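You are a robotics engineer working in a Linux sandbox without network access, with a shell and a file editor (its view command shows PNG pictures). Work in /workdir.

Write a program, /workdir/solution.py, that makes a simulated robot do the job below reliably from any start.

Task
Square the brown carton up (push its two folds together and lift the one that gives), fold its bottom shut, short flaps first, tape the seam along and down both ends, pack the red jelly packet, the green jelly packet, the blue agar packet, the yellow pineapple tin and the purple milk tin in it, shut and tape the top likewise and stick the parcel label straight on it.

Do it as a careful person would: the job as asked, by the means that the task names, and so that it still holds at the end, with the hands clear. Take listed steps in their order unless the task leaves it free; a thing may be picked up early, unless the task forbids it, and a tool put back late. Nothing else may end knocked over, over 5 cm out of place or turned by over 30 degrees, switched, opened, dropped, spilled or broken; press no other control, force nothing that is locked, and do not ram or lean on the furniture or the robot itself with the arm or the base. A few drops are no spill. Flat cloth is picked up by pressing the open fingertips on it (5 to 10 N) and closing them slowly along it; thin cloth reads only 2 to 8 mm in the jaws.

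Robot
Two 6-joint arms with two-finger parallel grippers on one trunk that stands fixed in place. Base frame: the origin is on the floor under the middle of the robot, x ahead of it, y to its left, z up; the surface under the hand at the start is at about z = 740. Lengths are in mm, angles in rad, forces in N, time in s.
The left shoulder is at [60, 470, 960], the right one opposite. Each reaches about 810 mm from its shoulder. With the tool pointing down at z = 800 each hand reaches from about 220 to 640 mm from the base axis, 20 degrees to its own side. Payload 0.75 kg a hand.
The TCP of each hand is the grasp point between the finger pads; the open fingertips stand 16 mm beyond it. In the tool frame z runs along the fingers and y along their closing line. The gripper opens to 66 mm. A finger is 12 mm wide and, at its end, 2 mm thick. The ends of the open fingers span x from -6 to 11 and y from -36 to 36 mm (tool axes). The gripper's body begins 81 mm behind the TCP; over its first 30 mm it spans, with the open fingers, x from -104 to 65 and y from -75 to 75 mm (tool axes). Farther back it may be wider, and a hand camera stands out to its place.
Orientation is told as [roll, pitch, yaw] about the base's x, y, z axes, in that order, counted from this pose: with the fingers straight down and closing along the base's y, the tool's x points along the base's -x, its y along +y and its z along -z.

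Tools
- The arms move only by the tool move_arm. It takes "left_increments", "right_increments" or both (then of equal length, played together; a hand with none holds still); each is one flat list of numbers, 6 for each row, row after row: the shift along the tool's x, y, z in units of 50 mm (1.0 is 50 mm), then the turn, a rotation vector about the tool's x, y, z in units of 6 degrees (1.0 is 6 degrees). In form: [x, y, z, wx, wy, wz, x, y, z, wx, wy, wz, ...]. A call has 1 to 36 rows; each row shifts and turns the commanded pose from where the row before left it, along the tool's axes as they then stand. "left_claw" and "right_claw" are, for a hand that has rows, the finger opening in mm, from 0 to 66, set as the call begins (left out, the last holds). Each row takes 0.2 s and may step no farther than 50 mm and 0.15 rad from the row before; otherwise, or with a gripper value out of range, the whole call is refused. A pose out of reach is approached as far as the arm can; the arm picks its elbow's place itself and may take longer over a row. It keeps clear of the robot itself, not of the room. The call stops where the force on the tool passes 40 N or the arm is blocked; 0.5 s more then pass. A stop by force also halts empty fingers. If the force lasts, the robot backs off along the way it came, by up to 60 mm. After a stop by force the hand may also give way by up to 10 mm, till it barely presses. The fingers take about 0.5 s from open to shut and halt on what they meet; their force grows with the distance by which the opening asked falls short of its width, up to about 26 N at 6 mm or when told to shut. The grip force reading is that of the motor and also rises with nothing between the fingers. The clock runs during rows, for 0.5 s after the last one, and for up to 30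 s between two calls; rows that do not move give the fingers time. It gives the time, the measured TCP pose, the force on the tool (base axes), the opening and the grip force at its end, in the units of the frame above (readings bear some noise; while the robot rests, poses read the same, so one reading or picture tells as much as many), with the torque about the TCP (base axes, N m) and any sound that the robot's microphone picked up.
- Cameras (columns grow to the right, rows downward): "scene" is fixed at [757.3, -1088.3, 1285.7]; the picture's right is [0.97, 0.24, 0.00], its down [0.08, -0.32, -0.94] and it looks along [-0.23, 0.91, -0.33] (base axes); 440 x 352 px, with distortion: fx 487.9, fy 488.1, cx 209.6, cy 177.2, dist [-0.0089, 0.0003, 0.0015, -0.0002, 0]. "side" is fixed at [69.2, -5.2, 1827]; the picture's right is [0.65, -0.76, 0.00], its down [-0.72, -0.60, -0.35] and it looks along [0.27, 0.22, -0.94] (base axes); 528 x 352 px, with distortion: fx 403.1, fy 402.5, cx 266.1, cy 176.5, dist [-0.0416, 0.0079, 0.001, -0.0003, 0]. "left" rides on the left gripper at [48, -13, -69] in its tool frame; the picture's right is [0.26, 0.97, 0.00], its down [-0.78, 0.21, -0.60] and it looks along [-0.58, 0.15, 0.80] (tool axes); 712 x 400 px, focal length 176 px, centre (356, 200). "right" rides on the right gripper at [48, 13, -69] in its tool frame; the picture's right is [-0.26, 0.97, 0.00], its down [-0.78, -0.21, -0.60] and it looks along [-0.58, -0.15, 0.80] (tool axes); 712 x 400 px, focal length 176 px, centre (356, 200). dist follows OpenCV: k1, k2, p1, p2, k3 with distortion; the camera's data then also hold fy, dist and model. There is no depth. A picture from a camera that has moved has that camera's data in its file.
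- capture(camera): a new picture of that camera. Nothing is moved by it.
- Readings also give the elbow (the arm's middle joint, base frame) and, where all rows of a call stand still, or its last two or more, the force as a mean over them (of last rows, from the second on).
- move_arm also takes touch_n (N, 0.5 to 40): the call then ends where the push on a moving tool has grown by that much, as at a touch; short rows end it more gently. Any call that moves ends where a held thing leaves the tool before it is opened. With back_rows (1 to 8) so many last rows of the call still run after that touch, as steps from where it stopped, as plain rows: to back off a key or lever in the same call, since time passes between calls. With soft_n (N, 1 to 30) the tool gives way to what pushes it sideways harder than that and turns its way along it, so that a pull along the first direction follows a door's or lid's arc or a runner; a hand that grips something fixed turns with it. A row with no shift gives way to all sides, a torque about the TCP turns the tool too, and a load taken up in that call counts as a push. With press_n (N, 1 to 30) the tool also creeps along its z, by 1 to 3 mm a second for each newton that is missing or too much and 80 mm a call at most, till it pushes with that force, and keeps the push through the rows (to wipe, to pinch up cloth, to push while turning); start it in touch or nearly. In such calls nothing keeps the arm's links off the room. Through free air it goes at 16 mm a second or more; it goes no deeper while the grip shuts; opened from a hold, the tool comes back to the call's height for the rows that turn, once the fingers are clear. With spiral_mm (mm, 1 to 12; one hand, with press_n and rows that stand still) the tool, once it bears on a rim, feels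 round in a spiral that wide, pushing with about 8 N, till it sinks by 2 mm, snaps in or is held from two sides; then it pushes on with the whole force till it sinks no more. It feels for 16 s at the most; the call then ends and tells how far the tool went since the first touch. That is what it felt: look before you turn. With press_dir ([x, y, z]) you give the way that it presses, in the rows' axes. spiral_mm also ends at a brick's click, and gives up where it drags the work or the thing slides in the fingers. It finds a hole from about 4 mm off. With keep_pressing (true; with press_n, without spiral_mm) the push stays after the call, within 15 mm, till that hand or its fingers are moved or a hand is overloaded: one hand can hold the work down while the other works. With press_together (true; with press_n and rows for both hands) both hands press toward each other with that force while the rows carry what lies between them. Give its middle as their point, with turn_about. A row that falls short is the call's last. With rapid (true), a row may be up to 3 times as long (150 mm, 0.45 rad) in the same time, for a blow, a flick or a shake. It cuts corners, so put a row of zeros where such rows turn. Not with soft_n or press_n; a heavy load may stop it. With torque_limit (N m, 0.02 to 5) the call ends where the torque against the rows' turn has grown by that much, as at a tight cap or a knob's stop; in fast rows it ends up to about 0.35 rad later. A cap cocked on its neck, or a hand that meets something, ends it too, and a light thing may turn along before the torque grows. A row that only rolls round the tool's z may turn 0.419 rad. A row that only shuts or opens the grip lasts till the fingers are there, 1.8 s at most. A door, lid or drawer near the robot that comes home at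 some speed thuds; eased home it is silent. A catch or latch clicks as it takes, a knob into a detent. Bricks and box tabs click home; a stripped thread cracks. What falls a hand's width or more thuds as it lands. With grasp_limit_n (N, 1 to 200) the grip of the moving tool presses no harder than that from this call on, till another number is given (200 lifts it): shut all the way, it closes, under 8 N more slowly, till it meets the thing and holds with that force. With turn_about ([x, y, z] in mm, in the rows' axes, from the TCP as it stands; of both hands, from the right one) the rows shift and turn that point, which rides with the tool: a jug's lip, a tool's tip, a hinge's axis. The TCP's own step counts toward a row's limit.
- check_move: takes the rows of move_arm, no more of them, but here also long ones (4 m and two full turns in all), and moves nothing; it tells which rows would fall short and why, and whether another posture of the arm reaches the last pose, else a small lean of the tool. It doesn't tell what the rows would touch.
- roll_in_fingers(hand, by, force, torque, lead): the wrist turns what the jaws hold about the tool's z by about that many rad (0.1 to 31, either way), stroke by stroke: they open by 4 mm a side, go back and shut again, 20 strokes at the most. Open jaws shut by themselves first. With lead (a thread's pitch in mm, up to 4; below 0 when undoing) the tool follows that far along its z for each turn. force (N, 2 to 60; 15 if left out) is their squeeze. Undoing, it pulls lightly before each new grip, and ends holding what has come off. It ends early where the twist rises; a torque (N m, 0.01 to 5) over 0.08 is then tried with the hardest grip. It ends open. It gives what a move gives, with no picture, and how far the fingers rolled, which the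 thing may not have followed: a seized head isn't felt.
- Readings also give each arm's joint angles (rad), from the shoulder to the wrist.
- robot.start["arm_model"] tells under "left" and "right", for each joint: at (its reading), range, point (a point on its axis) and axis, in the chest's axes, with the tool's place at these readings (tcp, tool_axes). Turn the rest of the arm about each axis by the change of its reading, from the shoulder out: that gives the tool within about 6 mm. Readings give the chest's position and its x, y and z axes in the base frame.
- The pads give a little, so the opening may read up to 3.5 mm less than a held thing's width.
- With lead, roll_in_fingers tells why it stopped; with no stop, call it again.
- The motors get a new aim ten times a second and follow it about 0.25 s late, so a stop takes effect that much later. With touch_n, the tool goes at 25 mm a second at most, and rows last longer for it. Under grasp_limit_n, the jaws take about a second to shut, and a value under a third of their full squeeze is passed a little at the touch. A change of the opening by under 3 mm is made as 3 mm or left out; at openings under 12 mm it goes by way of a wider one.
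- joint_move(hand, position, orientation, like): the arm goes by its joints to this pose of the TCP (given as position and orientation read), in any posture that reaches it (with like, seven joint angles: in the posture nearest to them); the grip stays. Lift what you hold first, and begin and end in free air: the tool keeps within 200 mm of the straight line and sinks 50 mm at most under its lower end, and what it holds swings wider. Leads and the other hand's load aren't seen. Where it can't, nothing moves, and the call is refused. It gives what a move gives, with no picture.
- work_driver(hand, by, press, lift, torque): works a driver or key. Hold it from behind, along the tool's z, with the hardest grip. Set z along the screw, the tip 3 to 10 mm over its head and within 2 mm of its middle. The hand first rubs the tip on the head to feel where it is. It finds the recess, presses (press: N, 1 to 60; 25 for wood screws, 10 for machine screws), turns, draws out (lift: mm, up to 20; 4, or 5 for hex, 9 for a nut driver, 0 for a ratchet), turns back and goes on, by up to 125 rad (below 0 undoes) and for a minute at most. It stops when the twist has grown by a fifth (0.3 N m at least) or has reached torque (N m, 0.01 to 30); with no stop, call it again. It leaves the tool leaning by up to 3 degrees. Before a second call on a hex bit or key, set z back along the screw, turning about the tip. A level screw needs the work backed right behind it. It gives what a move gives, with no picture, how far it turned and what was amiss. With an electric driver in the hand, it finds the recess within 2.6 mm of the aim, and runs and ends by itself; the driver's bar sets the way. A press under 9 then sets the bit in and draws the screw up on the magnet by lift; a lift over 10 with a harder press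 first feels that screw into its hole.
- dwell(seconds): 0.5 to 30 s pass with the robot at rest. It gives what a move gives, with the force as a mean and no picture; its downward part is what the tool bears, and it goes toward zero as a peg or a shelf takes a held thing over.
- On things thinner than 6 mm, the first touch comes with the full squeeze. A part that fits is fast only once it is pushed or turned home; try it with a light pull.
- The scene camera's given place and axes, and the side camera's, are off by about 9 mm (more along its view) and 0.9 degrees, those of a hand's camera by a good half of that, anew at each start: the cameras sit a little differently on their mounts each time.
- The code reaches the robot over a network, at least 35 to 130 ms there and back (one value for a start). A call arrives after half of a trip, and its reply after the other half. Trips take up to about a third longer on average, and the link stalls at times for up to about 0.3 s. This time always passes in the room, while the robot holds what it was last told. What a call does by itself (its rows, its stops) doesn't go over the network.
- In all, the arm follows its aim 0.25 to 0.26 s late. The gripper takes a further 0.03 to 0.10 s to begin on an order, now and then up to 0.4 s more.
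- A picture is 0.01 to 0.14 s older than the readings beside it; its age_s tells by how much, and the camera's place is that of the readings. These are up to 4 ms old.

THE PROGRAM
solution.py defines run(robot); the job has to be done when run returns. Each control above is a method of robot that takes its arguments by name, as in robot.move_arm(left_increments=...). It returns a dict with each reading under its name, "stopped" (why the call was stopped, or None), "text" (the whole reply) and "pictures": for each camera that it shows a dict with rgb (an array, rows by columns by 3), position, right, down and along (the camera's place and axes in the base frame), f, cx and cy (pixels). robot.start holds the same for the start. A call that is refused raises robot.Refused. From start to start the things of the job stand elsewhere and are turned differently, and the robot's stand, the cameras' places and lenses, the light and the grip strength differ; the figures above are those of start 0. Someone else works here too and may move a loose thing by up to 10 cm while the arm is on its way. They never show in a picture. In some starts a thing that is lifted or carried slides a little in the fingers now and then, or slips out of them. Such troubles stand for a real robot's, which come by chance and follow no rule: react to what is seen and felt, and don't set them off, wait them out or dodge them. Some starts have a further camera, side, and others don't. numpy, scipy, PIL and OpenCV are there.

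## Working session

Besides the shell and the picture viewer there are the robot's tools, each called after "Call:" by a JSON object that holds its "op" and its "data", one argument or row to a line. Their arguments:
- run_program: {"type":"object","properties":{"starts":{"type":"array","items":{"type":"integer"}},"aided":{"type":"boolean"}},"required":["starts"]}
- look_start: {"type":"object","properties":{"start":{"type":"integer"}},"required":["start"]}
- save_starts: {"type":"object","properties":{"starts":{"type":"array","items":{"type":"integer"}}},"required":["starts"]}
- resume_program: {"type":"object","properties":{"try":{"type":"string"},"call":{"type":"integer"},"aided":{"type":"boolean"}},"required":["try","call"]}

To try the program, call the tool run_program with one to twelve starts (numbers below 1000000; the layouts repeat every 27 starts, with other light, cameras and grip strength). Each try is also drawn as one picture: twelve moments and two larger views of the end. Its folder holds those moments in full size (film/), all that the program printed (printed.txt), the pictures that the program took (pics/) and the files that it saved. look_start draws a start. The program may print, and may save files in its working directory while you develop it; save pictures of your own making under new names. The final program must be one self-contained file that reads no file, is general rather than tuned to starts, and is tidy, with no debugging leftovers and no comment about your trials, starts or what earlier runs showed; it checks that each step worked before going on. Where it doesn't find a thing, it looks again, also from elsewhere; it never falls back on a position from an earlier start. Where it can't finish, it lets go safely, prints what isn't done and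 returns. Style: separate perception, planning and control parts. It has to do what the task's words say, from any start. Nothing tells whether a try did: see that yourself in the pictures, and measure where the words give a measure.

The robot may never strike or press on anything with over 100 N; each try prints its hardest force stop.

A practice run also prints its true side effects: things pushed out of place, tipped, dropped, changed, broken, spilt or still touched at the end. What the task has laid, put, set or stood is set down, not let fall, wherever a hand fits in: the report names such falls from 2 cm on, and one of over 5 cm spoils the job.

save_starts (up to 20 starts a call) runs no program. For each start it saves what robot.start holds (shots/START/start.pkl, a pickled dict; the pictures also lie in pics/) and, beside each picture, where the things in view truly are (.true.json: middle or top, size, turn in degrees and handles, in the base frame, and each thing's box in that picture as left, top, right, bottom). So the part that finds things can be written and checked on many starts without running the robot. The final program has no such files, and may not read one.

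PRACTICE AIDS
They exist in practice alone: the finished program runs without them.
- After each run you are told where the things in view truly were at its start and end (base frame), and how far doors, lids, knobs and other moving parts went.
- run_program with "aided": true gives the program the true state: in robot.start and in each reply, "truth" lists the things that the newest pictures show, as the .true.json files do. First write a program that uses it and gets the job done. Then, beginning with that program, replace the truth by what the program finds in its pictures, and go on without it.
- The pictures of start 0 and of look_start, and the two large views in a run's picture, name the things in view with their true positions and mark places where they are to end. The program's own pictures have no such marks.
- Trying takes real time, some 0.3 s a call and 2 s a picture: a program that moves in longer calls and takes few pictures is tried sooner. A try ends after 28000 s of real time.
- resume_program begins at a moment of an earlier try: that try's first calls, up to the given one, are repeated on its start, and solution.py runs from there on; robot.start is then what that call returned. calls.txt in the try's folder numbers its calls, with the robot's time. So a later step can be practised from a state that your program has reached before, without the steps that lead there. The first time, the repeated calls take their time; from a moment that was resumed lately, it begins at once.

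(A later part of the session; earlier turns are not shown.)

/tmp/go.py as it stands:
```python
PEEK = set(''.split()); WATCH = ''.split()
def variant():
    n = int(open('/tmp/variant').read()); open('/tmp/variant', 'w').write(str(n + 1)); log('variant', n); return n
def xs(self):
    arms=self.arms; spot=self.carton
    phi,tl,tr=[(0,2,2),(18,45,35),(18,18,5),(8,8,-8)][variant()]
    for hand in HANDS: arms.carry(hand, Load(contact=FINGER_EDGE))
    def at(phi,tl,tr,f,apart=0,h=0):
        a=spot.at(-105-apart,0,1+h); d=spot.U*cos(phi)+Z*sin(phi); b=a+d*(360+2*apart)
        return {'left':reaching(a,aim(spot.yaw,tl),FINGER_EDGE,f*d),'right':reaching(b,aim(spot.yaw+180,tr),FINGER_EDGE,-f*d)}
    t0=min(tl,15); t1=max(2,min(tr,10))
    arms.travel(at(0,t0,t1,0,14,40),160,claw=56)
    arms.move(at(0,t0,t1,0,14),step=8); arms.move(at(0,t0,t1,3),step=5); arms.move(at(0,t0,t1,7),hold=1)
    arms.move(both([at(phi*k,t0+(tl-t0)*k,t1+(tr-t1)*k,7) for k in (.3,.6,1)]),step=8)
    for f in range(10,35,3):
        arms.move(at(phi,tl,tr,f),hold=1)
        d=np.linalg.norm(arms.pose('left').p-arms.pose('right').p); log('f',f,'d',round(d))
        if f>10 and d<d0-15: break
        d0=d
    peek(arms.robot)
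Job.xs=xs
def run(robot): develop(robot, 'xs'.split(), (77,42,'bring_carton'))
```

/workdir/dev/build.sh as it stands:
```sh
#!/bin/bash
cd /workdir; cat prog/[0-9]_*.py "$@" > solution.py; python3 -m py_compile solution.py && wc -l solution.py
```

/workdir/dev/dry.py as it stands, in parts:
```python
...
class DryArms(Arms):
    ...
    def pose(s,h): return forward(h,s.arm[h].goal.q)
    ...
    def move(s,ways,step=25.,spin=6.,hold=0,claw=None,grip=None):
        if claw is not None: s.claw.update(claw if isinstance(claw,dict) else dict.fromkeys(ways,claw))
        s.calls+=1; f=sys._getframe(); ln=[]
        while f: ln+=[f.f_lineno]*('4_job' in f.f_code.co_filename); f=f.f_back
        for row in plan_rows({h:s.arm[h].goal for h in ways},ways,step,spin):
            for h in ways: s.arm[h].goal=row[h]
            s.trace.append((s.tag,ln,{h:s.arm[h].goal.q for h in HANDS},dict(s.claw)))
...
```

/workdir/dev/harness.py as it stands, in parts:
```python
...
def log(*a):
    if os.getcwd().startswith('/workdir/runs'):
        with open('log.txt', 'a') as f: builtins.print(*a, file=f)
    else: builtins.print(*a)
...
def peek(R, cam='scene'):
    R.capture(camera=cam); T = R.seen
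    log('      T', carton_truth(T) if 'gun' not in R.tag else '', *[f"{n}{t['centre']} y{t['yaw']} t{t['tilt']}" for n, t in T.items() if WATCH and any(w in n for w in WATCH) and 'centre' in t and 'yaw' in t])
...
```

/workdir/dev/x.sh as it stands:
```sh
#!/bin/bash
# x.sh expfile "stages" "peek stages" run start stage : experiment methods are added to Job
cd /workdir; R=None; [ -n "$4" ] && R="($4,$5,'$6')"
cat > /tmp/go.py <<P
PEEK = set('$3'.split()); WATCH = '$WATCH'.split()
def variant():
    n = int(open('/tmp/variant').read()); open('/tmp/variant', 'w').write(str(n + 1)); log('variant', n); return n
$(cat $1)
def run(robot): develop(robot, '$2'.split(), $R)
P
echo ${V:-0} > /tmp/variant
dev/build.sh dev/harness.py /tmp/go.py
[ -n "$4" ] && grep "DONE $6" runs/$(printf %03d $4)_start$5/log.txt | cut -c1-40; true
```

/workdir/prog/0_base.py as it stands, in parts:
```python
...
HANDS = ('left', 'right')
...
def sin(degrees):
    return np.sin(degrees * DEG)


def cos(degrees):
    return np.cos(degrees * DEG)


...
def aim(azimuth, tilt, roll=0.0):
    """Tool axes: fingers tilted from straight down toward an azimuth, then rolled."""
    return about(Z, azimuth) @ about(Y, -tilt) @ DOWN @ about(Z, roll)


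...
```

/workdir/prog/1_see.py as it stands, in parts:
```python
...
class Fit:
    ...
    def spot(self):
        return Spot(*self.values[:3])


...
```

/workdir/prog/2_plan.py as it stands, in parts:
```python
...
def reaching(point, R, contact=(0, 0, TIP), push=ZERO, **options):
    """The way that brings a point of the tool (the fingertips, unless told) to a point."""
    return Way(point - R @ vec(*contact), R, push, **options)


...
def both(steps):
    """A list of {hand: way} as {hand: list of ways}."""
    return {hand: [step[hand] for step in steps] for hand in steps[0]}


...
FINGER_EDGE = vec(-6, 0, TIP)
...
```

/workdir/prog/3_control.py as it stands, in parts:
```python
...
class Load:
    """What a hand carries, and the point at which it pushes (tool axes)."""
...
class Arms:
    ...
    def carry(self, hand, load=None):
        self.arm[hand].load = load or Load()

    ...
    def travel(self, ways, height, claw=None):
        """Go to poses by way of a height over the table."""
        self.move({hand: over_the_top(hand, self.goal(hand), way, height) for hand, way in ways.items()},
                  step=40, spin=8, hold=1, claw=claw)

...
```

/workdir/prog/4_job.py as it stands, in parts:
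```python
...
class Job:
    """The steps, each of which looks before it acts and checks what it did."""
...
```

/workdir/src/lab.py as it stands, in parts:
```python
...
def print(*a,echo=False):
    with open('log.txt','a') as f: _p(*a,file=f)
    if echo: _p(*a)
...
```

```bash
cd /workdir; cat runs/079_start42/log.txt
```

```text
variant 1
#85 xs l [453 174 794] e[0 1 -1] F[1 0 4] g56/0 | r [453 -236 794] e[0 -3 -1] F[0 1 3] g56/0  
#86 xs l [454 175 757] e[0 2 2] F[-7 6 11] g55/0 | r [454 -237 757] e[1 -4 1] F[-2 -1 10] g56/1  
#87 xs l [457 162 757] e[4 3 2] F[-6 6 3] g56/0 | r [458 -227 757] e[5 -7 1] F[-6 -9 8] g56/0  
#88 xs l [456 158 757] e[2 -1 2] F[-4 10 5] g56/0 | r [451 -213 758] e[-1 7 2] F[-4 -8 4] g56/0  
#89 xs l [456 159 757] e[3 -6 9] F[1 5 10] g56/0 | r [453 -206 862] e[1 1 0] F[8 -2 -2] g56/1  
#90 xs l [455 159 757] e[2 -6 9] F[0 6 9] g56/0 | r [452 -206 862] e[-1 2 0] F[7 -4 -1] g56/1  
f 10 d 379
#91 xs l [455 159 757] e[2 -6 9] F[-5 11 8] g56/0 | r [451 -205 862] e[-2 2 1] F[5 -8 -1] g56/0  
f 13 d 379
#92 xs l [455 159 756] e[2 -6 8] F[-2 14 6] g56/0 | r [451 -206 862] e[-2 2 0] F[ 5 -10 1] g56/0  
f 16 d 379
#93 xs l [455 159 756] e[2 -6 8] F[-3 16 7] g56/0 | r [451 -206 862] e[-2 2 0] F[ 6 -12 1] g56/0  
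f 19 d 379
#94 xs l [455 159 756] e[2 -6 8] F[-5 19 6] g56/0 | r [451 -206 862] e[-2 2 0] F[ 6 -16 2] g56/0  
f 22 d 379
#95 xs l [437 133 758] e[-16 -31 10] F[-5 10 2] g56/0 | r [431 -177 865] e[-21 30 3] F[-3 -9 4] g56/0  
f 25 d 328
      T [420.0, -3.0, 752.0] y-89 t4 sh 64 b:?,0,?,0 t:?,0,0,0
DONE xs 96 [420.0, -3.0, 752.0] y-89 t4 sh 64 b:0,0,0,0 t:?,0,0,0
```

Call:
{"op": "resume_program", "data": {
  "try": "077_start42",
  "call": 84,
  "aided": true
}}

```text
start 42: the program ran to its end; ended at 130 s after 13 calls; force stops 0; side effects: pc carton right is still touched; pc carton left is still touched; picture: runs/080_start42/film.png
truly, at the start (base frame, mm): red jelly packet middle [324.0, 436.0, 755.0], turned -102.0 degrees; brown carton inside top [412.0, 205.0, 818.0], turned -124.0 degrees; green jelly packet middle [408.0, 388.0, 755.0], turned -86.0 degrees; blue agar packet middle [427.0, 555.0, 752.0], turned -81.0 degrees; yellow pineapple tin middle [338.0, 532.0, 758.0], turned -67.0 degrees; purple milk tin middle [359.0, -303.0, 757.0], turned -93.0 degrees; parcel label middle [524.0, 481.0, 815.0], turned -108.0 degrees; brown carton back bottom flap middle [291.0, 106.0, 751.0], turned to 0.0 degrees (shut 90.0, open 0.0); brown carton right wall middle [343.0, 34.0, 744.0], turned to 2.0 degrees (shut 90.0, open 0.0); brown carton back wall middle [361.0, 59.0, 751.0], turned to 178.0 degrees (shut 90.0, open 0.0); brown carton right top flap middle [410.0, -11.0, 744.0], turned to -0.0 degrees (shut 90.0, open 0.0); brown carton back top flap middle [430.0, 12.0, 751.0], turned to 0.0 degrees (shut 90.0, open 0.0); label feeder middle [549.0, 473.0, 777.0], turned -108.0 degrees; brown carton front bottom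 flap middle [376.0, 230.0, 742.0], turned to 0.0 degrees (shut 90.0, open 0.0); brown carton left bottom flap middle [396.0, 253.0, 748.0], turned to 0.0 degrees (shut 90.0, open 0.0); brown carton left wall middle [462.0, 208.0, 748.0], turned to 2.0 degrees (shut 90.0, open 0.0)
truly, at the end (base frame, mm): red jelly packet middle [324.0, 436.0, 755.0], turned -102.0 degrees; brown carton inside top [408.0, 68.0, 849.0], turned -90.0 degrees; green jelly packet middle [408.0, 388.0, 755.0], turned -86.0 degrees; blue agar packet middle [427.0, 555.0, 752.0], turned -81.0 degrees; yellow pineapple tin middle [338.0, 532.0, 758.0], turned -67.0 degrees; purple milk tin middle [359.0, -303.0, 757.0], turned -93.0 degrees; parcel label middle [524.0, 481.0, 815.0], turned -108.0 degrees; brown carton left wall middle [448.0, 75.0, 773.0], turned to 2.0 degrees (shut 90.0, open 0.0); brown carton right wall middle [449.0, -126.0, 836.0], turned to 2.0 degrees (shut 90.0, open 0.0); brown carton left top flap middle [528.0, 76.0, 774.0], turned to 0.0 degrees (shut 90.0, open 0.0); brown carton back wall middle [449.0, -95.0, 832.0], turned to 178.0 degrees (shut 90.0, open 0.0); brown carton right bottom flap middle [369.0, -126.0, 835.0], turned to 0.0 degrees (shut 90.0, open 0.0); brown carton left bottom flap middle [368.0, 74.0, 772.0], turned to 0.3 degrees (shut 90.0, open 0.0); brown carton right top flap middle [529.0, -125.0, 837.0], turned to -0.0 degrees (shut 90.0, open 0.0); brown carton front top flap middle [532.0, 45.0, 777.0], turned to 0.0 degrees (shut 90.0, open 0.0); brown carton back bottom flap middle [365.0, -96.0, 831.0], turned to 0.4 degrees (shut 90.0, open 0.0)
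truly, parts that move: brown carton back bottom flap turns from 90 (shut) to 0 (open) degrees: 0 at the start, 0 to 0.4 on the way, 0.4 at the end; brown carton right wall turns from 90 (shut) to 0 (open) degrees: 2 at the start, 2 to 2 on the way, 2 at the end; brown carton back wall turns from 90 (shut) to 0 (open) degrees: 178 at the start, 178 to 178 on the way, 178 at the end; brown carton right top flap turns from 90 (shut) to 0 (open) degrees: -0 at the start, -0 to -0 on the way, -0 at the end; brown carton back top flap turns from 90 (shut) to 0 (open) degrees: 0 at the start, 0 to 0 on the way, 0 at the end; brown carton front bottom flap turns from 90 (shut) to 0 (open) degrees: 0 at the start, 0 to 0.1 on the way, 0.1 at the end; brown carton left bottom flap turns from 90 (shut) to 0 (open) degrees: 0 at the start, 0 to 0.3 on the way, 0.3 at the end; brown carton left wall turns from 90 (shut) to 0 (open) degrees: 2 at the start, 2 to 2 on the way, 2 at the end
TROUBLE xs Stopped('stopped in row 2 (left hand): the arm was blocked (hand on something outside); the commanded pose is now the measured one')
```

Call:
{"op": "resume_program", "data": {
  "try": "077_start42",
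  "call": 84,
  "aided": true
}}

```text
start 42: the program ran to its end; ended at 127 s after 12 calls; force stops 0; side effects: none; picture: runs/081_start42/film.png
truly, at the start (base frame, mm): red jelly packet middle [324.0, 436.0, 755.0], turned -102.0 degrees; brown carton inside top [412.0, 205.0, 818.0], turned -124.0 degrees; green jelly packet middle [408.0, 388.0, 755.0], turned -86.0 degrees; blue agar packet middle [427.0, 555.0, 752.0], turned -81.0 degrees; yellow pineapple tin middle [338.0, 532.0, 758.0], turned -67.0 degrees; purple milk tin middle [359.0, -303.0, 757.0], turned -93.0 degrees; parcel label middle [524.0, 481.0, 815.0], turned -108.0 degrees; brown carton back bottom flap middle [291.0, 106.0, 751.0], turned to 0.0 degrees (shut 90.0, open 0.0); brown carton right wall middle [343.0, 34.0, 744.0], turned to 2.0 degrees (shut 90.0, open 0.0); brown carton back wall middle [361.0, 59.0, 751.0], turned to 178.0 degrees (shut 90.0, open 0.0); brown carton right top flap middle [410.0, -11.0, 744.0], turned to -0.0 degrees (shut 90.0, open 0.0); brown carton back top flap middle [430.0, 12.0, 751.0], turned to 0.0 degrees (shut 90.0, open 0.0); label feeder middle [549.0, 473.0, 777.0], turned -108.0 degrees; brown carton front bottom flap middle [376.0, 230.0, 742.0], turned to 0.0 degrees (shut 90.0, open 0.0); brown carton left bottom flap middle [396.0, 253.0, 748.0], turned to 0.0 degrees (shut 90.0, open 0.0); brown carton left wall middle [462.0, 208.0, 748.0], turned to 2.0 degrees (shut 90.0, open 0.0)
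truly, at the end (base frame, mm): red jelly packet middle [324.0, 436.0, 755.0], turned -102.0 degrees; brown carton inside top [412.0, 39.0, 819.0], turned -90.0 degrees; green jelly packet middle [408.0, 388.0, 755.0], turned -86.0 degrees; blue agar packet middle [427.0, 555.0, 752.0], turned -81.0 degrees; yellow pineapple tin middle [338.0, 532.0, 758.0], turned -67.0 degrees; purple milk tin middle [359.0, -303.0, 757.0], turned -93.0 degrees; parcel label middle [524.0, 481.0, 815.0], turned -108.0 degrees; brown carton left wall middle [452.0, 70.0, 748.0], turned to 2.0 degrees (shut 90.0, open 0.0); brown carton right wall middle [453.0, -141.0, 744.0], turned to 2.0 degrees (shut 90.0, open 0.0); brown carton left top flap middle [532.0, 70.0, 748.0], turned to -0.0 degrees (shut 90.0, open 0.0); brown carton left bottom flap middle [372.0, 69.0, 748.0], turned to 0.4 degrees (shut 90.0, open 0.0); brown carton back wall middle [453.0, -110.0, 751.0], turned to 178.0 degrees (shut 90.0, open 0.0); brown carton right bottom flap middle [373.0, -141.0, 744.0], turned to -0.2 degrees (shut 90.0, open 0.0); brown carton right top flap middle [533.0, -140.0, 745.0], turned to 0.3 degrees (shut 90.0, open 0.0); brown carton front top flap middle [536.0, 40.0, 742.0], turned to 0.4 degrees (shut 90.0, open 0.0); brown carton front bottom flap middle [368.0, 39.0, 742.0], turned to -0.1 degrees (shut 90.0, open 0.0)
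truly, parts that move: brown carton back bottom flap turns from 90 (shut) to 0 (open) degrees: 0 at the start, 0 to 0.4 on the way, 0.4 at the end; brown carton right wall turns from 90 (shut) to 0 (open) degrees: 2 at the start, 2 to 2 on the way, 2 at the end; brown carton back wall turns from 90 (shut) to 0 (open) degrees: 178 at the start, 178 to 178 on the way, 178 at the end; brown carton right top flap turns from 90 (shut) to 0 (open) degrees: -0 at the start, -0 to 0.3 on the way, 0.3 at the end; brown carton back top flap turns from 90 (shut) to 0 (open) degrees: 0 at the start, 0 to 0 on the way, 0 at the end; brown carton front bottom flap turns from 90 (shut) to 0 (open) degrees: 0 at the start, -0.1 to 0.1 on the way, -0.1 at the end; brown carton left bottom flap turns from 90 (shut) to 0 (open) degrees: 0 at the start, 0 to 0.4 on the way, 0.4 at the end; brown carton left wall turns from 90 (shut) to 0 (open) degrees: 2 at the start, 2 to 2 on the way, 2 at the end
TROUBLE xs Stopped('stopped in row 2 (left hand): the arm was blocked (hand on something outside); the commanded pose is now the measured one')
```

```bash
cd /workdir; for r in 080 081; do grep -v '^f ' runs/${r}_start42/log.txt | tail -n +6 | cut -c1-150; done
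```

```text
#89 xs l [455 157 757] e[2 -3 2] F[8 0 -6] g56/0 | r [451 -195 867] e[-2 6 0] F[0 -3 -5] g56/0  
#90 xs l [456 156 758] e[2 -4 3] F[7 3 -7] g56/0 | r [452 -195 870] e[-1 6 3] F[-2 -8 -2] g56/0  
#91 xs l [456 156 757] e[2 -3 3] F[6 6 -9] g56/0 | r [452 -195 870] e[-1 6 3] F[2 -9 0] g56/0  
#92 xs l [456 156 757] e[2 -3 3] F[6 10 -9] g56/0 | r [452 -195 870] e[-1 6 3] F[ 0 -12 0] g56/0  
#93 xs l [455 156 757] e[2 -3 3] F[0 14 -8] g56/0 | r [452 -195 870] e[-1 6 3] F[ 0 -15 1] g56/0  
#94 xs l [456 156 758] e[2 -4 3] F[ 2 18 -10] g56/1 | r [452 -195 871] e[-1 6 3] F[ 2 -17 3] g56/0  
#95 xs l [456 156 759] e[3 -4 4] F[ 1 22 -11] g56/0 | r [452 -195 871] e[-1 6 3] F[ 4 -18 5] g56/0  
#96 xs l [456 156 759] e[3 -4 4] F[2 -1 -1] g56/0 | r [452 -195 871] e[-1 6 4] F[1 -1 0] g56/0  STOP stopped in row 2 (left hand): the arm was blocked
TROUBLE xs Stopped('stopped in row 2 (left hand): the arm was blocked (hand on something outside); the commanded pose is now the measured one')
      T  y0 t sh 2 b:?,0,0,0 t:0,-0,?,0
#89 xs l [454 154 756] e[1 -3 0] F[1 6 2] g56/0 | r [452 -210 807] e[0 1 0] F[0 -5 -5] g56/0  
#90 xs l [455 154 756] e[1 -3 0] F[-4 12 2] g56/0 | r [453 -210 810] e[1 1 2] F[-2 -11 -4] g56/0  
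#91 xs l [455 154 756] e[1 -3 0] F[-5 15 0] g56/0 | r [453 -210 811] e[1 1 3] F[ 4 -10 -2] g56/0  
#92 xs l [455 154 756] e[1 -3 0] F[-7 19 0] g56/0 | r [453 -210 811] e[1 1 3] F[ 1 -13 -2] g56/0  
#93 xs l [455 154 756] e[1 -3 0] F[-2 21 1] g56/0 | r [454 -210 811] e[1 1 3] F[ 0 -18 -1] g56/0  
#94 xs l [455 154 756] e[1 -3 0] F[-3 24 -1] g56/0 | r [454 -210 811] e[2 2 3] F[-3 -22 -1] g56/0  
#95 xs l [455 155 756] e[2 -3 0] F[2 -2 0] g56/0 | r [455 -208 813] e[2 3 5] F[0 1 0] g56/0  STOP stopped in row 2 (left hand): the arm was blocked (h
TROUBLE xs Stopped('stopped in row 2 (left hand): the arm was blocked (hand on something outside); the commanded pose is now the measured one')
      T  y0 t sh 2 b:-0,-0,?,0 t:0,0,?,-0
```

```bash
cd /workdir; cat > x/s1.py <<'E'
def xs(self):
    arms=self.arms; spot=self.carton
    phi,tl,tr,h=[(18,45,55,6),(18,-5,45,0),(12,45,45,30)][variant()]
    for hand in HANDS: arms.carry(hand, Load(contact=FINGER_EDGE))
    def at(phi,tl,tr,f,apart=0,h=0,v=0):
        a=spot.at(-105-apart,v,1+h); d=spot.U*cos(phi)+Z*sin(phi); b=a+d*(360+2*apart)
        return {'left':reaching(a,aim(spot.yaw,tl),FINGER_EDGE,f*d),'right':reaching(b,aim(spot.yaw+180,tr),FINGER_EDGE,-f*d)}
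    t0=15 if tl>0 else 2; t1=10
    arms.travel(at(0,t0,t1,0,14,40),160,claw=56)
    arms.move(at(0,t0,t1,0,14),step=8); arms.move(at(0,t0,t1,3),step=5); arms.move(at(0,t0,t1,7),hold=1)
    if h>10: arms.move(at(phi/2,t0,t1,7,h=h),step=8)
    arms.move(both([at(phi*k,t0+(tl-t0)*k,t1+(tr-t1)*k,7,h=h*k if h<10 else h,v=-65*k) for k in ((.3,.6,1) if h<10 else (.6,1))]),step=8)
    for f in range(10,39,2):
        arms.move(at(phi,tl,tr,f,h=h,v=-65),hold=1)
        d=np.linalg.norm(arms.pose('left').p-arms.pose('right').p); log('f',f,'d',round(d))
        if f>10 and d<d0-15: break
        d0=d
    peek(arms.robot)
Job.xs=xs
E
dev/x.sh x/s1.py xs "" 77 42 bring_carton
```

```text
1409 solution.py
DONE bring_carton 84 [445.0, 183.0, 742.
```

Call:
{"op": "resume_program", "data": {
  "try": "077_start42",
  "call": 84
}}

```text
start 42: the program ran to its end; ended at 137 s after 21 calls; force stops 0; side effects: pc carton is still touched; pc carton right is still touched; pc carton left is still touched; picture: runs/082_start42/film.png
truly, at the start (base frame, mm): red jelly packet middle [324.0, 436.0, 755.0], turned -102.0 degrees; brown carton inside top [412.0, 205.0, 818.0], turned -124.0 degrees; green jelly packet middle [408.0, 388.0, 755.0], turned -86.0 degrees; blue agar packet middle [427.0, 555.0, 752.0], turned -81.0 degrees; yellow pineapple tin middle [338.0, 532.0, 758.0], turned -67.0 degrees; purple milk tin middle [359.0, -303.0, 757.0], turned -93.0 degrees; parcel label middle [524.0, 481.0, 815.0], turned -108.0 degrees; brown carton back bottom flap middle [291.0, 106.0, 751.0], turned to 0.0 degrees (shut 90.0, open 0.0); brown carton right wall middle [343.0, 34.0, 744.0], turned to 2.0 degrees (shut 90.0, open 0.0); brown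 carton back wall middle [361.0, 59.0, 751.0], turned to 178.0 degrees (shut 90.0, open 0.0); brown carton right top flap middle [410.0, -11.0, 744.0], turned to -0.0 degrees (shut 90.0, open 0.0); brown carton back top flap middle [430.0, 12.0, 751.0], turned to 0.0 degrees (shut 90.0, open 0.0); label feeder middle [549.0, 473.0, 777.0], turned -108.0 degrees; brown carton front bottom flap middle [376.0, 230.0, 742.0], turned to 0.0 degrees (shut 90.0, open 0.0); brown carton left bottom flap middle [396.0, 253.0, 748.0], turned to 0.0 degrees (shut 90.0, open 0.0); brown carton left wall middle [462.0, 208.0, 748.0], turned to 2.0 degrees (shut 90.0, open 0.0)
truly, at the end (base frame, mm): brown carton middle [376.0, 40.0, 779.0], turned -90.0 degrees; red jelly packet middle [324.0, 436.0, 755.0], turned -102.0 degrees; brown carton inside top [333.0, 64.0, 850.0], turned -90.0 degrees; green jelly packet middle [408.0, 388.0, 755.0], turned -86.0 degrees; blue agar packet middle [427.0, 555.0, 752.0], turned -81.0 degrees; yellow pineapple tin middle [338.0, 532.0, 758.0], turned -67.0 degrees; purple milk tin middle [359.0, -303.0, 757.0], turned -93.0 degrees; parcel label middle [524.0, 481.0, 815.0], turned -108.0 degrees; brown carton right wall middle [375.0, -130.0, 841.0], turned to 2.1 degrees (shut 90.0, open 0.0); brown carton left wall middle [376.0, 70.0, 776.0], turned to 2.1 degrees (shut 90.0, open 0.0); brown carton right top flap middle [454.0, -129.0, 844.0], turned to 0.0 degrees (shut 90.0, open 0.0); brown carton left top flap middle [456.0, 71.0, 779.0], turned to 0.0 degrees (shut 90.0, open 0.0); brown carton back wall middle [374.0, -99.0, 837.0], turned to 177.9 degrees (shut 90.0, open 0.0); brown carton right bottom flap middle [295.0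, -130.0, 837.0], turned to 0.0 degrees (shut 90.0, open 0.0); brown carton left bottom flap middle [296.0, 70.0, 772.0], turned to -0.4 degrees (shut 90.0, open 0.0); brown carton back top flap middle [458.0, -98.0, 841.0], turned to 0.0 degrees (shut 90.0, open 0.0)
truly, parts that move: brown carton back bottom flap turns from 90 (shut) to 0 (open) degrees: 0 at the start, 0 to 0.4 on the way, 0.4 at the end; brown carton right wall turns from 90 (shut) to 0 (open) degrees: 2 at the start, 2 to 2.1 on the way, 2.1 at the end; brown carton back wall turns from 90 (shut) to 0 (open) degrees: 178 at the start, 177.9 to 178 on the way, 177.9 at the end; brown carton right top flap turns from 90 (shut) to 0 (open) degrees: -0 at the start, -0 to -0 on the way, 0 at the end; brown carton back top flap turns from 90 (shut) to 0 (open) degrees: 0 at the start, 0 to 0 on the way, 0 at the end; brown carton front bottom flap turns from 90 (shut) to 0 (open) degrees: 0 at the start, 0 to 0.1 on the way, 0.1 at the end; brown carton left bottom flap turns from 90 (shut) to 0 (open) degrees: 0 at the start, -0.4 to 0.3 on the way, -0.4 at the end; brown carton left wall turns from 90 (shut) to 0 (open) degrees: 2 at the start, 2 to 2.1 on the way, 2.1 at the end
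TROUBLE xs Stopped('stopped in row 2 (left hand): the arm was blocked (hand on something outside); the commanded pose is now the measured one')
```

Call:
{"op": "resume_program", "data": {
  "try": "077_start42",
  "call": 84
}}

```text
start 42: the program ran to its end; ended at 136 s after 19 calls; force stops 0; side effects: pc carton right is still touched; picture: runs/083_start42/film.png
truly, at the start (base frame, mm): red jelly packet middle [324.0, 436.0, 755.0], turned -102.0 degrees; brown carton inside top [412.0, 205.0, 818.0], turned -124.0 degrees; green jelly packet middle [408.0, 388.0, 755.0], turned -86.0 degrees; blue agar packet middle [427.0, 555.0, 752.0], turned -81.0 degrees; yellow pineapple tin middle [338.0, 532.0, 758.0], turned -67.0 degrees; purple milk tin middle [359.0, -303.0, 757.0], turned -93.0 degrees; parcel label middle [524.0, 481.0, 815.0], turned -108.0 degrees; brown carton back bottom flap middle [291.0, 106.0, 751.0], turned to 0.0 degrees (shut 90.0, open 0.0); brown carton right wall middle [343.0, 34.0, 744.0], turned to 2.0 degrees (shut 90.0, open 0.0); brown carton back wall middle [361.0, 59.0, 751.0], turned to 178.0 degrees (shut 90.0, open 0.0); brown carton right top flap middle [410.0, -11.0, 744.0], turned to -0.0 degrees (shut 90.0, open 0.0); brown carton back top flap middle [430.0, 12.0, 751.0], turned to 0.0 degrees (shut 90.0, open 0.0); label feeder middle [549.0, 473.0, 777.0], turned -108.0 degrees; brown carton front bottom flap middle [376.0, 230.0, 742.0], turned to 0.0 degrees (shut 90.0, open 0.0); brown carton left bottom flap middle [396.0, 253.0, 748.0], turned to 0.0 degrees (shut 90.0, open 0.0); brown carton left wall middle [462.0, 208.0, 748.0], turned to 2.0 degrees (shut 90.0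, open 0.0)
truly, at the end (base frame, mm): brown carton middle [385.0, 40.0, 774.0], turned -91.0 degrees; red jelly packet middle [324.0, 436.0, 755.0], turned -102.0 degrees; brown carton inside top [346.0, 64.0, 847.0], turned -91.0 degrees; green jelly packet middle [408.0, 388.0, 755.0], turned -86.0 degrees; blue agar packet middle [427.0, 555.0, 752.0], turned -81.0 degrees; yellow pineapple tin middle [338.0, 532.0, 758.0], turned -67.0 degrees; purple milk tin middle [359.0, -303.0, 757.0], turned -93.0 degrees; parcel label middle [524.0, 481.0, 815.0], turned -108.0 degrees; brown carton left wall middle [386.0, 70.0, 771.0], turned to 2.0 degrees (shut 90.0, open 0.0); brown carton right wall middle [382.0, -131.0, 832.0], turned to 2.0 degrees (shut 90.0, open 0.0); brown carton left bottom flap middle [306.0, 72.0, 771.0], turned to 0.2 degrees (shut 90.0, open 0.0); brown carton left top flap middle [465.0, 69.0, 771.0], turned to 0.0 degrees (shut 90.0, open 0.0); brown carton right top flap middle [462.0, -132.0, 832.0], turned to -0.0 degrees (shut 90.0, open 0.0); brown carton back wall middle [382.0, -100.0, 829.0], turned to 178.0 degrees (shut 90.0, open 0.0); brown carton right bottom flap middle [302.0, -129.0, 832.0], turned to 0.0 degrees (shut 90.0, open 0.0); brown carton front bottom flap middle [301.0, 41.0, 774.0], turned to 0.1 degrees (shut 90.0, open 0.0)
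truly, parts that move: brown carton back bottom flap turns from 90 (shut) to 0 (open) degrees: 0 at the start, 0 to 0.4 on the way, 0.4 at the end; brown carton right wall turns from 90 (shut) to 0 (open) degrees: 2 at the start, 2 to 2 on the way, 2 at the end; brown carton back wall turns from 90 (shut) to 0 (open) degrees: 178 at the start, 178 to 178 on the way, 178 at the end; brown carton right top flap turns from 90 (shut) to 0 (open) degrees: -0 at the start, -0 to -0 on the way, -0 at the end; brown carton back top flap turns from 90 (shut) to 0 (open) degrees: 0 at the start, 0 to 0 on the way, 0 at the end; brown carton front bottom flap turns from 90 (shut) to 0 (open) degrees: 0 at the start, 0 to 0.1 on the way, 0.1 at the end; brown carton left bottom flap turns from 90 (shut) to 0 (open) degrees: 0 at the start, 0 to 0.3 on the way, 0.2 at the end; brown carton left wall turns from 90 (shut) to 0 (open) degrees: 2 at the start, 2 to 2 on the way, 2 at the end
TROUBLE xs Stopped('stopped in row 2 (right hand): the arm was blocked (hand on something outside); the commanded pose is now the measured one')
```

Call:
{"op": "resume_program", "data": {
  "try": "077_start42",
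  "call": 84
}}

```text
start 42: the program ran to its end; ended at 139 s after 22 calls; force stops 0; side effects: none; picture: runs/084_start42/film.png
truly, at the start (base frame, mm): red jelly packet middle [324.0, 436.0, 755.0], turned -102.0 degrees; brown carton inside top [412.0, 205.0, 818.0], turned -124.0 degrees; green jelly packet middle [408.0, 388.0, 755.0], turned -86.0 degrees; blue agar packet middle [427.0, 555.0, 752.0], turned -81.0 degrees; yellow pineapple tin middle [338.0, 532.0, 758.0], turned -67.0 degrees; purple milk tin middle [359.0, -303.0, 757.0], turned -93.0 degrees; parcel label middle [524.0, 481.0, 815.0], turned -108.0 degrees; brown carton back bottom flap middle [291.0, 106.0, 751.0], turned to 0.0 degrees (shut 90.0, open 0.0); brown carton right wall middle [343.0, 34.0, 744.0], turned to 2.0 degrees (shut 90.0, open 0.0); brown carton back wall middle [361.0, 59.0, 751.0], turned to 178.0 degrees (shut 90.0, open 0.0); brown carton right top flap middle [410.0, -11.0, 744.0], turned to -0.0 degrees (shut 90.0, open 0.0); brown carton back top flap middle [430.0, 12.0, 751.0], turned to 0.0 degrees (shut 90.0, open 0.0); label feeder middle [549.0, 473.0, 777.0], turned -108.0 degrees; brown carton front bottom flap middle [376.0, 230.0, 742.0], turned to 0.0 degrees (shut 90.0, open 0.0); brown carton left bottom flap middle [396.0, 253.0, 748.0], turned to 0.0 degrees (shut 90.0, open 0.0); brown carton left wall middle [462.0, 208.0, 748.0], turned to 2.0 degrees (shut 90.0, open 0.0)
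truly, at the end (base frame, mm): red jelly packet middle [324.0, 436.0, 755.0], turned -102.0 degrees; brown carton inside top [344.0, 39.0, 818.0], turned -90.0 degrees; green jelly packet middle [408.0, 388.0, 755.0], turned -86.0 degrees; blue agar packet middle [427.0, 555.0, 752.0], turned -81.0 degrees; yellow pineapple tin middle [338.0, 532.0, 758.0], turned -67.0 degrees; purple milk tin middle [359.0, -303.0, 757.0], turned -93.0 degrees; parcel label middle [524.0, 481.0, 815.0], turned -108.0 degrees; brown carton left wall middle [383.0, 69.0, 748.0], turned to 2.0 degrees (shut 90.0, open 0.0); brown carton left bottom flap middle [303.0, 69.0, 748.0], turned to 0.2 degrees (shut 90.0, open 0.0); brown carton left top flap middle [463.0, 70.0, 748.0], turned to 0.2 degrees (shut 90.0, open 0.0); brown carton right wall middle [384.0, -141.0, 744.0], turned to 2.0 degrees (shut 90.0, open 0.0); brown carton front bottom flap middle [300.0, 39.0, 742.0], turned to 0.2 degrees (shut 90.0, open 0.0); brown carton front top flap middle [467.0, 40.0, 742.0], turned to -0.1 degrees (shut 90.0, open 0.0); brown carton back wall middle [384.0, -111.0, 751.0], turned to 178.0 degrees (shut 90.0, open 0.0); brown carton right bottom flap middle [304.0, -141.0, 745.0], turned to 0.6 degrees (shut 90.0, open 0.0); brown carton right top flap middle [464.0, -140.0, 744.0], turned to -0.2 degrees (shut 90.0, open 0.0)
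truly, parts that move: brown carton back bottom flap turns from 90 (shut) to 0 (open) degrees: 0 at the start, 0 to 0.4 on the way, 0.4 at the end; brown carton right wall turns from 90 (shut) to 0 (open) degrees: 2 at the start, 2 to 2.1 on the way, 2 at the end; brown carton back wall turns from 90 (shut) to 0 (open) degrees: 178 at the start, 177.9 to 178 on the way, 178 at the end; brown carton right top flap turns from 90 (shut) to 0 (open) degrees: -0 at the start, -0.2 to -0 on the way, -0.2 at the end; brown carton back top flap turns from 90 (shut) to 0 (open) degrees: 0 at the start, 0 to 0 on the way, 0 at the end; brown carton front bottom flap turns from 90 (shut) to 0 (open) degrees: 0 at the start, 0 to 0.2 on the way, 0.2 at the end; brown carton left bottom flap turns from 90 (shut) to 0 (open) degrees: 0 at the start, 0 to 0.3 on the way, 0.2 at the end; brown carton left wall turns from 90 (shut) to 0 (open) degrees: 2 at the start, 2 to 2.1 on the way, 2 at the end
```

```bash
cd /workdir; for r in 082 083 084; do tail -n 7 runs/${r}_start42/log.txt | cut -c1-130; done
```

```text
#102 xs l [385 156 758] e[-3 -9 3] F[-5 28 -4] g56/0 | r [382 -204 865] e[-5 6 3] F[ 0 -26 6] g56/0  
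f 34 d 375
#103 xs l [385 156 758] e[-3 -9 4] F[-2 29 -5] g56/0 | r [383 -204 865] e[-5 6 3] F[ 4 -27 6] g56/0  
f 36 d 375
#104 xs l [386 156 758] e[-3 -9 4] F[0 1 2] g56/0 | r [383 -204 865] e[-4 5 3] F[0 -1 1] g56/0  STOP stopped in row 2 (left hand):
TROUBLE xs Stopped('stopped in row 2 (left hand): the arm was blocked (hand on something outside); the commanded pose is now the m
      T  y0 t sh ? b:?,?,?,? t:?,?,?,?
#100 xs l [386 146 762] e[-3 -7 5] F[ 0 24 -12] g56/0 | r [388 -209 862] e[0 0 2] F[ 1 -25 5] g56/0  
f 30 d 369
#101 xs l [386 146 763] e[-3 -8 6] F[-4 32 -12] g56/0 | r [388 -209 862] e[1 0 3] F[ 2 -27 6] g56/1  
f 32 d 369
#102 xs l [385 146 763] e[-3 -8 6] F[-3 2 1] g56/0 | r [389 -209 862] e[1 0 3] F[1 1 1] g56/0  STOP stopped in row 2 (right hand):
TROUBLE xs Stopped('stopped in row 2 (right hand): the arm was blocked (hand on something outside); the commanded pose is now the 
      T  y0 t sh ? b:?,?,?,? t:?,?,?,?
f 34 d 380
#104 xs l [384 156 778] e[-5 -9 0] F[1 0 0] g56/0 | r [384 -212 856] e[-4 7 4] F[2 0 0] g56/0  
f 36 d 376
#105 xs l [381 154 778] e[-7 -11 0] F[-3 2 0] g56/0 | r [381 -208 856] e[-6 10 4] F[-1 0 0] g56/0  
f 38 d 370
      T  y0 t sh ? b:?,?,?,? t:?,?,?,?
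DONE xs 106  y0 t sh ? b:?,?,?,? t:?,?,?,?
```

```bash
cd /workdir; ls runs/009_start7/pics | head -20; ls runs/079_start42/film runs/082_start42/film | head -30
```

```text
011_left.json
011_left.png
012_right.json
012_right.png
014_scene.json
014_scene.png
016_scene.json
016_scene.png
018_scene.json
018_scene.png
020_scene.json
020_scene.png
022_scene.json
022_scene.png
024_scene.json
024_scene.png
026_scene.json
026_scene.png
028_scene.json
028_scene.png
runs/079_start42/film:
00_112s.png
01_112s.png
02_119s.png
03_119s.png
04_119s.png
05_125s.png
06_125s.png
07_128s.png
08_128s.png
09_128s.png
10_128s.png
11_128s.png

runs/082_start42/film:
00_112s.png
01_112s.png
02_119s.png
03_119s.png
04_126s.png
05_126s.png
06_132s.png
07_132s.png
08_137s.png
09_137s.png
10_137s.png
11_137s.png
```

```bash
cd /workdir; python3 -c "
import cv2,numpy as np
a=cv2.imread('runs/009_start7/pics/011_left.png')[40:260,200:520]; b=cv2.imread('runs/009_start7/pics/012_right.png')[40:260,192:512]
c=cv2.imread('runs/079_start42/film/06_125s.png'); print(c.shape)
cv2.imwrite('view/a.png',cv2.resize(np.hstack([a,b]),None,fx=2,fy=2,interpolation=cv2.INTER_CUBIC))"
```

```text
(400, 640, 3)
```

View /workdir/view/a.png

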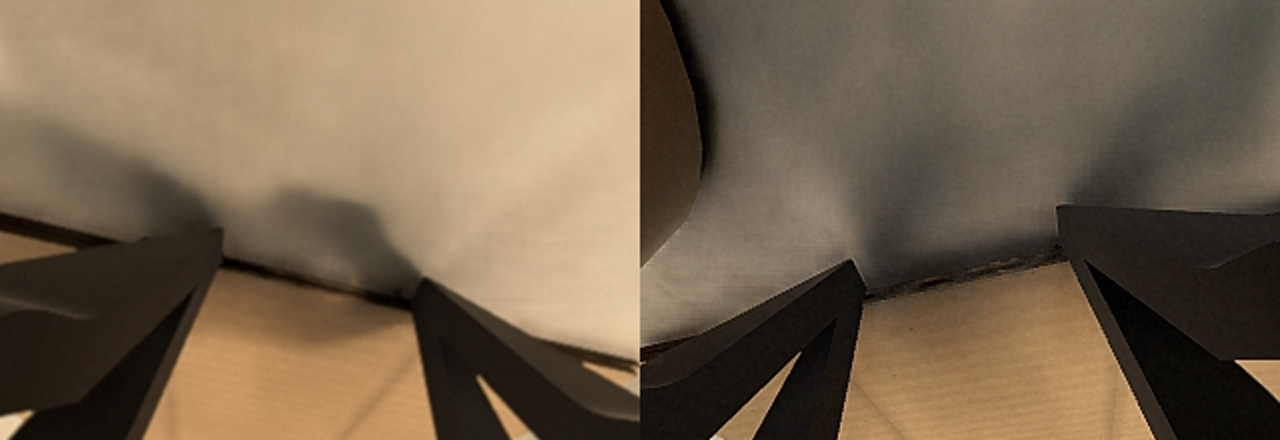

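View /workdir/runs/079_start42/film/06_125s.png

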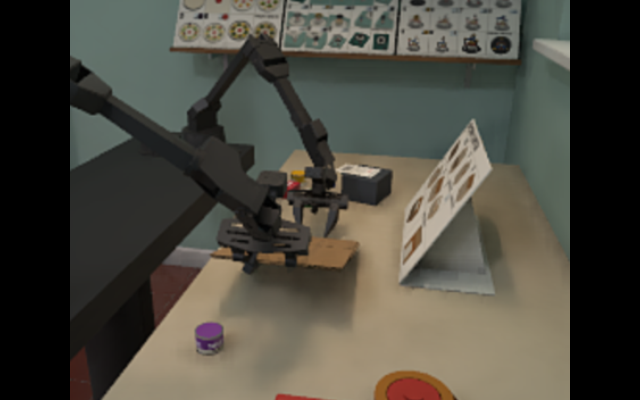

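```bash
cd /workdir; sed -i 's/phi,tl,tr,h=\[.*\]\[variant()\]/phi,tl,tr,h=[(18,2,0,0),(18,2,15,0)][variant()]/' x/s1.py; dev/x.sh x/s1.py xs "" 77 42 bring_carton
```

```text
1409 solution.py
DONE bring_carton 84 [445.0, 183.0, 742.
```

Call:
{"op": "resume_program", "data": {
  "try": "077_start42",
  "call": 84
}}

```text
start 42: the program ran to its end; ended at 135 s after 19 calls; force stops 0; side effects: none; picture: runs/085_start42/film.png
truly, at the start (base frame, mm): red jelly packet middle [324.0, 436.0, 755.0], turned -102.0 degrees; brown carton inside top [412.0, 205.0, 818.0], turned -124.0 degrees; green jelly packet middle [408.0, 388.0, 755.0], turned -86.0 degrees; blue agar packet middle [427.0, 555.0, 752.0], turned -81.0 degrees; yellow pineapple tin middle [338.0, 532.0, 758.0], turned -67.0 degrees; purple milk tin middle [359.0, -303.0, 757.0], turned -93.0 degrees; parcel label middle [524.0, 481.0, 815.0], turned -108.0 degrees; brown carton back bottom flap middle [291.0, 106.0, 751.0], turned to 0.0 degrees (shut 90.0, open 0.0); brown carton right wall middle [343.0, 34.0, 744.0], turned to 2.0 degrees (shut 90.0, open 0.0); brown carton back wall middle [361.0, 59.0, 751.0], turned to 178.0 degrees (shut 90.0, open 0.0); brown carton right top flap middle [410.0, -11.0, 744.0], turned to -0.0 degrees (shut 90.0, open 0.0); brown carton back top flap middle [430.0, 12.0, 751.0], turned to 0.0 degrees (shut 90.0, open 0.0); label feeder middle [549.0, 473.0, 777.0], turned -108.0 degrees; brown carton front bottom flap middle [376.0, 230.0, 742.0], turned to 0.0 degrees (shut 90.0, open 0.0); brown carton left bottom flap middle [396.0, 253.0, 748.0], turned to 0.0 degrees (shut 90.0, open 0.0); brown carton left wall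 middle [462.0, 208.0, 748.0], turned to 2.0 degrees (shut 90.0, open 0.0)
truly, at the end (base frame, mm): red jelly packet middle [324.0, 436.0, 755.0], turned -102.0 degrees; brown carton inside top [346.0, 58.0, 839.0], turned -90.0 degrees; green jelly packet middle [408.0, 388.0, 755.0], turned -86.0 degrees; blue agar packet middle [427.0, 555.0, 752.0], turned -81.0 degrees; yellow pineapple tin middle [338.0, 532.0, 758.0], turned -67.0 degrees; purple milk tin middle [359.0, -303.0, 757.0], turned -93.0 degrees; parcel label middle [524.0, 481.0, 815.0], turned -108.0 degrees; brown carton left wall middle [386.0, 72.0, 764.0], turned to 2.1 degrees (shut 90.0, open 0.0); brown carton right wall middle [385.0, -134.0, 804.0], turned to 2.1 degrees (shut 90.0, open 0.0); brown carton left bottom flap middle [306.0, 73.0, 764.0], turned to 0.2 degrees (shut 90.0, open 0.0); brown carton left top flap middle [466.0, 72.0, 764.0], turned to 0.0 degrees (shut 90.0, open 0.0); brown carton back wall middle [385.0, -103.0, 804.0], turned to 177.9 degrees (shut 90.0, open 0.0); brown carton right top flap middle [465.0, -134.0, 804.0], turned to 0.2 degrees (shut 90.0, open 0.0); brown carton right bottom flap middle [305.0, -134.0, 804.0], turned to 0.0 degrees (shut 90.0, open 0.0); brown carton front bottom flap middle [302.0, 42.0, 764.0], turned to 0.1 degrees (shut 90.0, open 0.0); brown carton front top flap middle [470.0, 41.0, 764.0], turned to 0.1 degrees (shut 90.0, open 0.0)
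truly, parts that move: brown carton back bottom flap turns from 90 (shut) to 0 (open) degrees: 0 at the start, 0 to 0.4 on the way, 0.4 at the end; brown carton right wall turns from 90 (shut) to 0 (open) degrees: 2 at the start, 2 to 2.1 on the way, 2.1 at the end; brown carton back wall turns from 90 (shut) to 0 (open) degrees: 178 at the start, 177.9 to 178 on the way, 177.9 at the end; brown carton right top flap turns from 90 (shut) to 0 (open) degrees: -0 at the start, -0 to 0.2 on the way, 0.2 at the end; brown carton back top flap turns from 90 (shut) to 0 (open) degrees: 0 at the start, 0 to 0 on the way, 0 at the end; brown carton front bottom flap turns from 90 (shut) to 0 (open) degrees: 0 at the start, 0 to 0.1 on the way, 0.1 at the end; brown carton left bottom flap turns from 90 (shut) to 0 (open) degrees: 0 at the start, 0 to 0.3 on the way, 0.2 at the end; brown carton left wall turns from 90 (shut) to 0 (open) degrees: 2 at the start, 2 to 2.1 on the way, 2.1 at the end
TROUBLE xs Stopped('stopped in row 2 (left hand): the arm was blocked (hand on something outside); the commanded pose is now the measured one')
```

```bash
cd /workdir; for r in 085; do tail -n 9 runs/${r}_start42/log.txt | cut -c1-130; done
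```

```text
#99 xs l [388 152 761] e[0 -4 4] F[ 0 24 -12] g56/0 | r [388 -195 872] e[0 4 3] F[ 1 -25 4] g56/0  
f 28 d 364
#100 xs l [389 152 761] e[0 -4 4] F[ 1 26 -14] g56/0 | r [388 -195 873] e[1 4 4] F[-1 -27 5] g56/0  
f 30 d 364
#101 xs l [389 152 761] e[0 -4 4] F[ 0 29 -14] g56/0 | r [388 -195 873] e[1 4 4] F[ 1 -28 6] g56/0  
f 32 d 364
#102 xs l [389 152 761] e[1 -4 4] F[0 1 0] g56/0 | r [389 -195 874] e[2 5 5] F[1 1 1] g56/0  STOP stopped in row 2 (left hand): th
TROUBLE xs Stopped('stopped in row 2 (left hand): the arm was blocked (hand on something outside); the commanded pose is now the m
      T  y0 t sh ? b:?,?,?,? t:?,?,?,?
```

```bash
cd /workdir; cat > x/s1.py <<'E'
def xs(self):
    arms=self.arms; spot=self.carton
    t0,t1=[(17,46),(30,46),(17,35)][variant()]
    for hand in HANDS: arms.carry(hand, Load(contact=FINGER_EDGE))
    def at(phi,tl,tr,f,apart=0,h=0,v=0,down=0,hl=0):
        a=spot.at(-105-apart,v,12*sin(t0)+h+hl); d=spot.U*cos(phi)+Z*sin(phi); b=a+d*(360+2*apart)+Z*(12*sin(t1)-12*sin(t0))
        return {'left':reaching(a,aim(spot.yaw,tl),FINGER_EDGE,f*d-down*Z),'right':reaching(b,aim(spot.yaw+180,tr),FINGER_EDGE,-f*d-down*Z)}
    arms.travel(at(0,t0,t1,0,14,40),160,claw=56)
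    arms.move(at(0,t0,t1,0,14,down=2),step=8); arms.move(at(0,t0,t1,3,down=2),step=5); arms.move(at(0,t0,t1,7,down=1),hold=1)
    arms.move(both([at(18*k,t0+20*k,t1-15*k,7,hl=5,v=-65*k) for k in (.1,.3,.6,1)]),step=8)
    for f in range(8,39,2):
        arms.move(at(18,t0+20,t1-15,f,hl=5,v=-65),hold=1)
        d=np.linalg.norm(arms.pose('left').p-arms.pose('right').p); log('f',f,'d',round(d))
        if f>8 and d<d0-8 or d<350: break
        d0=d
    peek(arms.robot)
Job.xs=xs
E
dev/x.sh x/s1.py xs "" 77 42 bring_carton
```

```text
1407 solution.py
DONE bring_carton 84 [445.0, 183.0, 742.
```

Call:
{"op": "resume_program", "data": {
  "try": "077_start42",
  "call": 84
}}

```text
start 42: the program ran to its end; ended at 129 s after 12 calls; force stops 0; side effects: pc carton right is still touched; pc carton back is still touched; pc carton left is still touched; picture: runs/086_start42/film.png
truly, at the start (base frame, mm): red jelly packet middle [324.0, 436.0, 755.0], turned -102.0 degrees; brown carton inside top [412.0, 205.0, 818.0], turned -124.0 degrees; green jelly packet middle [408.0, 388.0, 755.0], turned -86.0 degrees; blue agar packet middle [427.0, 555.0, 752.0], turned -81.0 degrees; yellow pineapple tin middle [338.0, 532.0, 758.0], turned -67.0 degrees; purple milk tin middle [359.0, -303.0, 757.0], turned -93.0 degrees; parcel label middle [524.0, 481.0, 815.0], turned -108.0 degrees; brown carton back bottom flap middle [291.0, 106.0, 751.0], turned to 0.0 degrees (shut 90.0, open 0.0); brown carton right wall middle [343.0, 34.0, 744.0], turned to 2.0 degrees (shut 90.0, open 0.0); brown carton back wall middle [361.0, 59.0, 751.0], turned to 178.0 degrees (shut 90.0, open 0.0); brown carton right top flap middle [410.0, -11.0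, 744.0], turned to -0.0 degrees (shut 90.0, open 0.0); brown carton back top flap middle [430.0, 12.0, 751.0], turned to 0.0 degrees (shut 90.0, open 0.0); label feeder middle [549.0, 473.0, 777.0], turned -108.0 degrees; brown carton front bottom flap middle [376.0, 230.0, 742.0], turned to 0.0 degrees (shut 90.0, open 0.0); brown carton left bottom flap middle [396.0, 253.0, 748.0], turned to 0.0 degrees (shut 90.0, open 0.0); brown carton left wall middle [462.0, 208.0, 748.0], turned to 2.0 degrees (shut 90.0, open 0.0)
truly, at the end (base frame, mm): brown carton middle [373.0, 20.0, 750.0], turned -90.0 degrees; red jelly packet middle [324.0, 436.0, 755.0], turned -102.0 degrees; brown carton inside top [330.0, 18.0, 825.0], turned -90.0 degrees; green jelly packet middle [408.0, 388.0, 755.0], turned -86.0 degrees; blue agar packet middle [427.0, 555.0, 752.0], turned -81.0 degrees; yellow pineapple tin middle [338.0, 532.0, 758.0], turned -67.0 degrees; purple milk tin middle [359.0, -303.0, 757.0], turned -93.0 degrees; parcel label middle [524.0, 481.0, 815.0], turned -108.0 degrees; brown carton left wall middle [371.0, 78.0, 813.0], turned to 51.7 degrees (shut 90.0, open 0.0); brown carton right wall middle [370.0, -135.0, 806.0], turned to 51.7 degrees (shut 90.0, open 0.0); brown carton left bottom flap middle [291.0, 79.0, 809.0], turned to 0.3 degrees (shut 90.0, open 0.0); brown carton left top flap middle [450.0, 78.0, 817.0], turned to 0.0 degrees (shut 90.0, open 0.0); brown carton back wall middle [367.0, -76.0, 869.0], turned to 128.3 degrees (shut 90.0, open 0.0); brown carton right top flap middle [449.0, -135.0, 809.0], turned to -0.0 degrees (shut 90.0, open 0.0); brown carton right bottom flap middle [290.0, -134.0, 801.0], turned to 0.0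 degrees (shut 90.0, open 0.0); brown carton back top flap middle [451.0, -77.0, 873.0], turned to 0.0 degrees (shut 90.0, open 0.0)
truly, parts that move: brown carton back bottom flap turns from 90 (shut) to 0 (open) degrees: 0 at the start, 0 to 0.4 on the way, 0.4 at the end; brown carton right wall turns from 90 (shut) to 0 (open) degrees: 2 at the start, 2 to 51.7 on the way, 51.7 at the end; brown carton back wall turns from 90 (shut) to 0 (open) degrees: 178 at the start, 128.3 to 178 on the way, 128.3 at the end; brown carton right top flap turns from 90 (shut) to 0 (open) degrees: -0 at the start, -0 to -0 on the way, -0 at the end; brown carton back top flap turns from 90 (shut) to 0 (open) degrees: 0 at the start, 0 to 0 on the way, 0 at the end; brown carton front bottom flap turns from 90 (shut) to 0 (open) degrees: 0 at the start, 0 to 0.1 on the way, 0.1 at the end; brown carton left bottom flap turns from 90 (shut) to 0 (open) degrees: 0 at the start, 0 to 0.3 on the way, 0.3 at the end; brown carton left wall turns from 90 (shut) to 0 (open) degrees: 2 at the start, 2 to 51.7 on the way, 51.7 at the end
```

```bash
cd /workdir; for r in 086; do head -8 runs/${r}_start42/log.txt | cut -c1-130;  tail -n 7 runs/${r}_start42/log.txt | cut -c1-130; done
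```

```text
variant 0
#85 xs l [453 175 796] e[0 1 -1] F[1 0 4] g56/0 | r [454 -242 795] e[1 -1 0] F[2 1 4] g56/0  
#86 xs l [451 176 757] e[-2 2 0] F[-5 4 11] g55/0 | r [452 -243 757] e[-1 -2 2] F[-12 -5 18] g56/2  
#87 xs l [458 168 756] e[5 9 -1] F[-9 12 12] g56/0 | r [460 -241 757] e[ 7 -15 2] F[-10 -17 18] g56/1  
#88 xs l [448 150 757] e[-5 -9 0] F[-5 7 3] g56/0 | r [457 -229 757] e[4 -2 2] F[-4 -10 10] g56/0  
#89 xs l [385 157 759] e[-3 -6 2] F[6 0 -9] g56/0 | r [386 -204 875] e[-2 3 0] F[6 -1 -4] g56/0  
#90 xs l [386 157 760] e[-3 -6 2] F[5 1 -8] g56/0 | r [386 -204 875] e[-2 2 0] F[5 -2 -2] g56/0  
f 8 d 379
f 14 d 378
#94 xs l [384 157 761] e[-4 -7 3] F[1 9 -9] g56/0 | r [382 -202 876] e[-6 5 1] F[3 -8 0] g56/0  
f 16 d 377
#95 xs l [375 141 765] e[-14 -23 8] F[0 2 -8] g56/0 | r [371 -188 877] e[-17 19 2] F[0 -2 -1] g56/0  
f 18 d 347
      T  y0 t sh ? b:?,?,?,? t:?,?,?,?
DONE xs 96  y0 t sh ? b:?,?,?,? t:?,?,?,?
```

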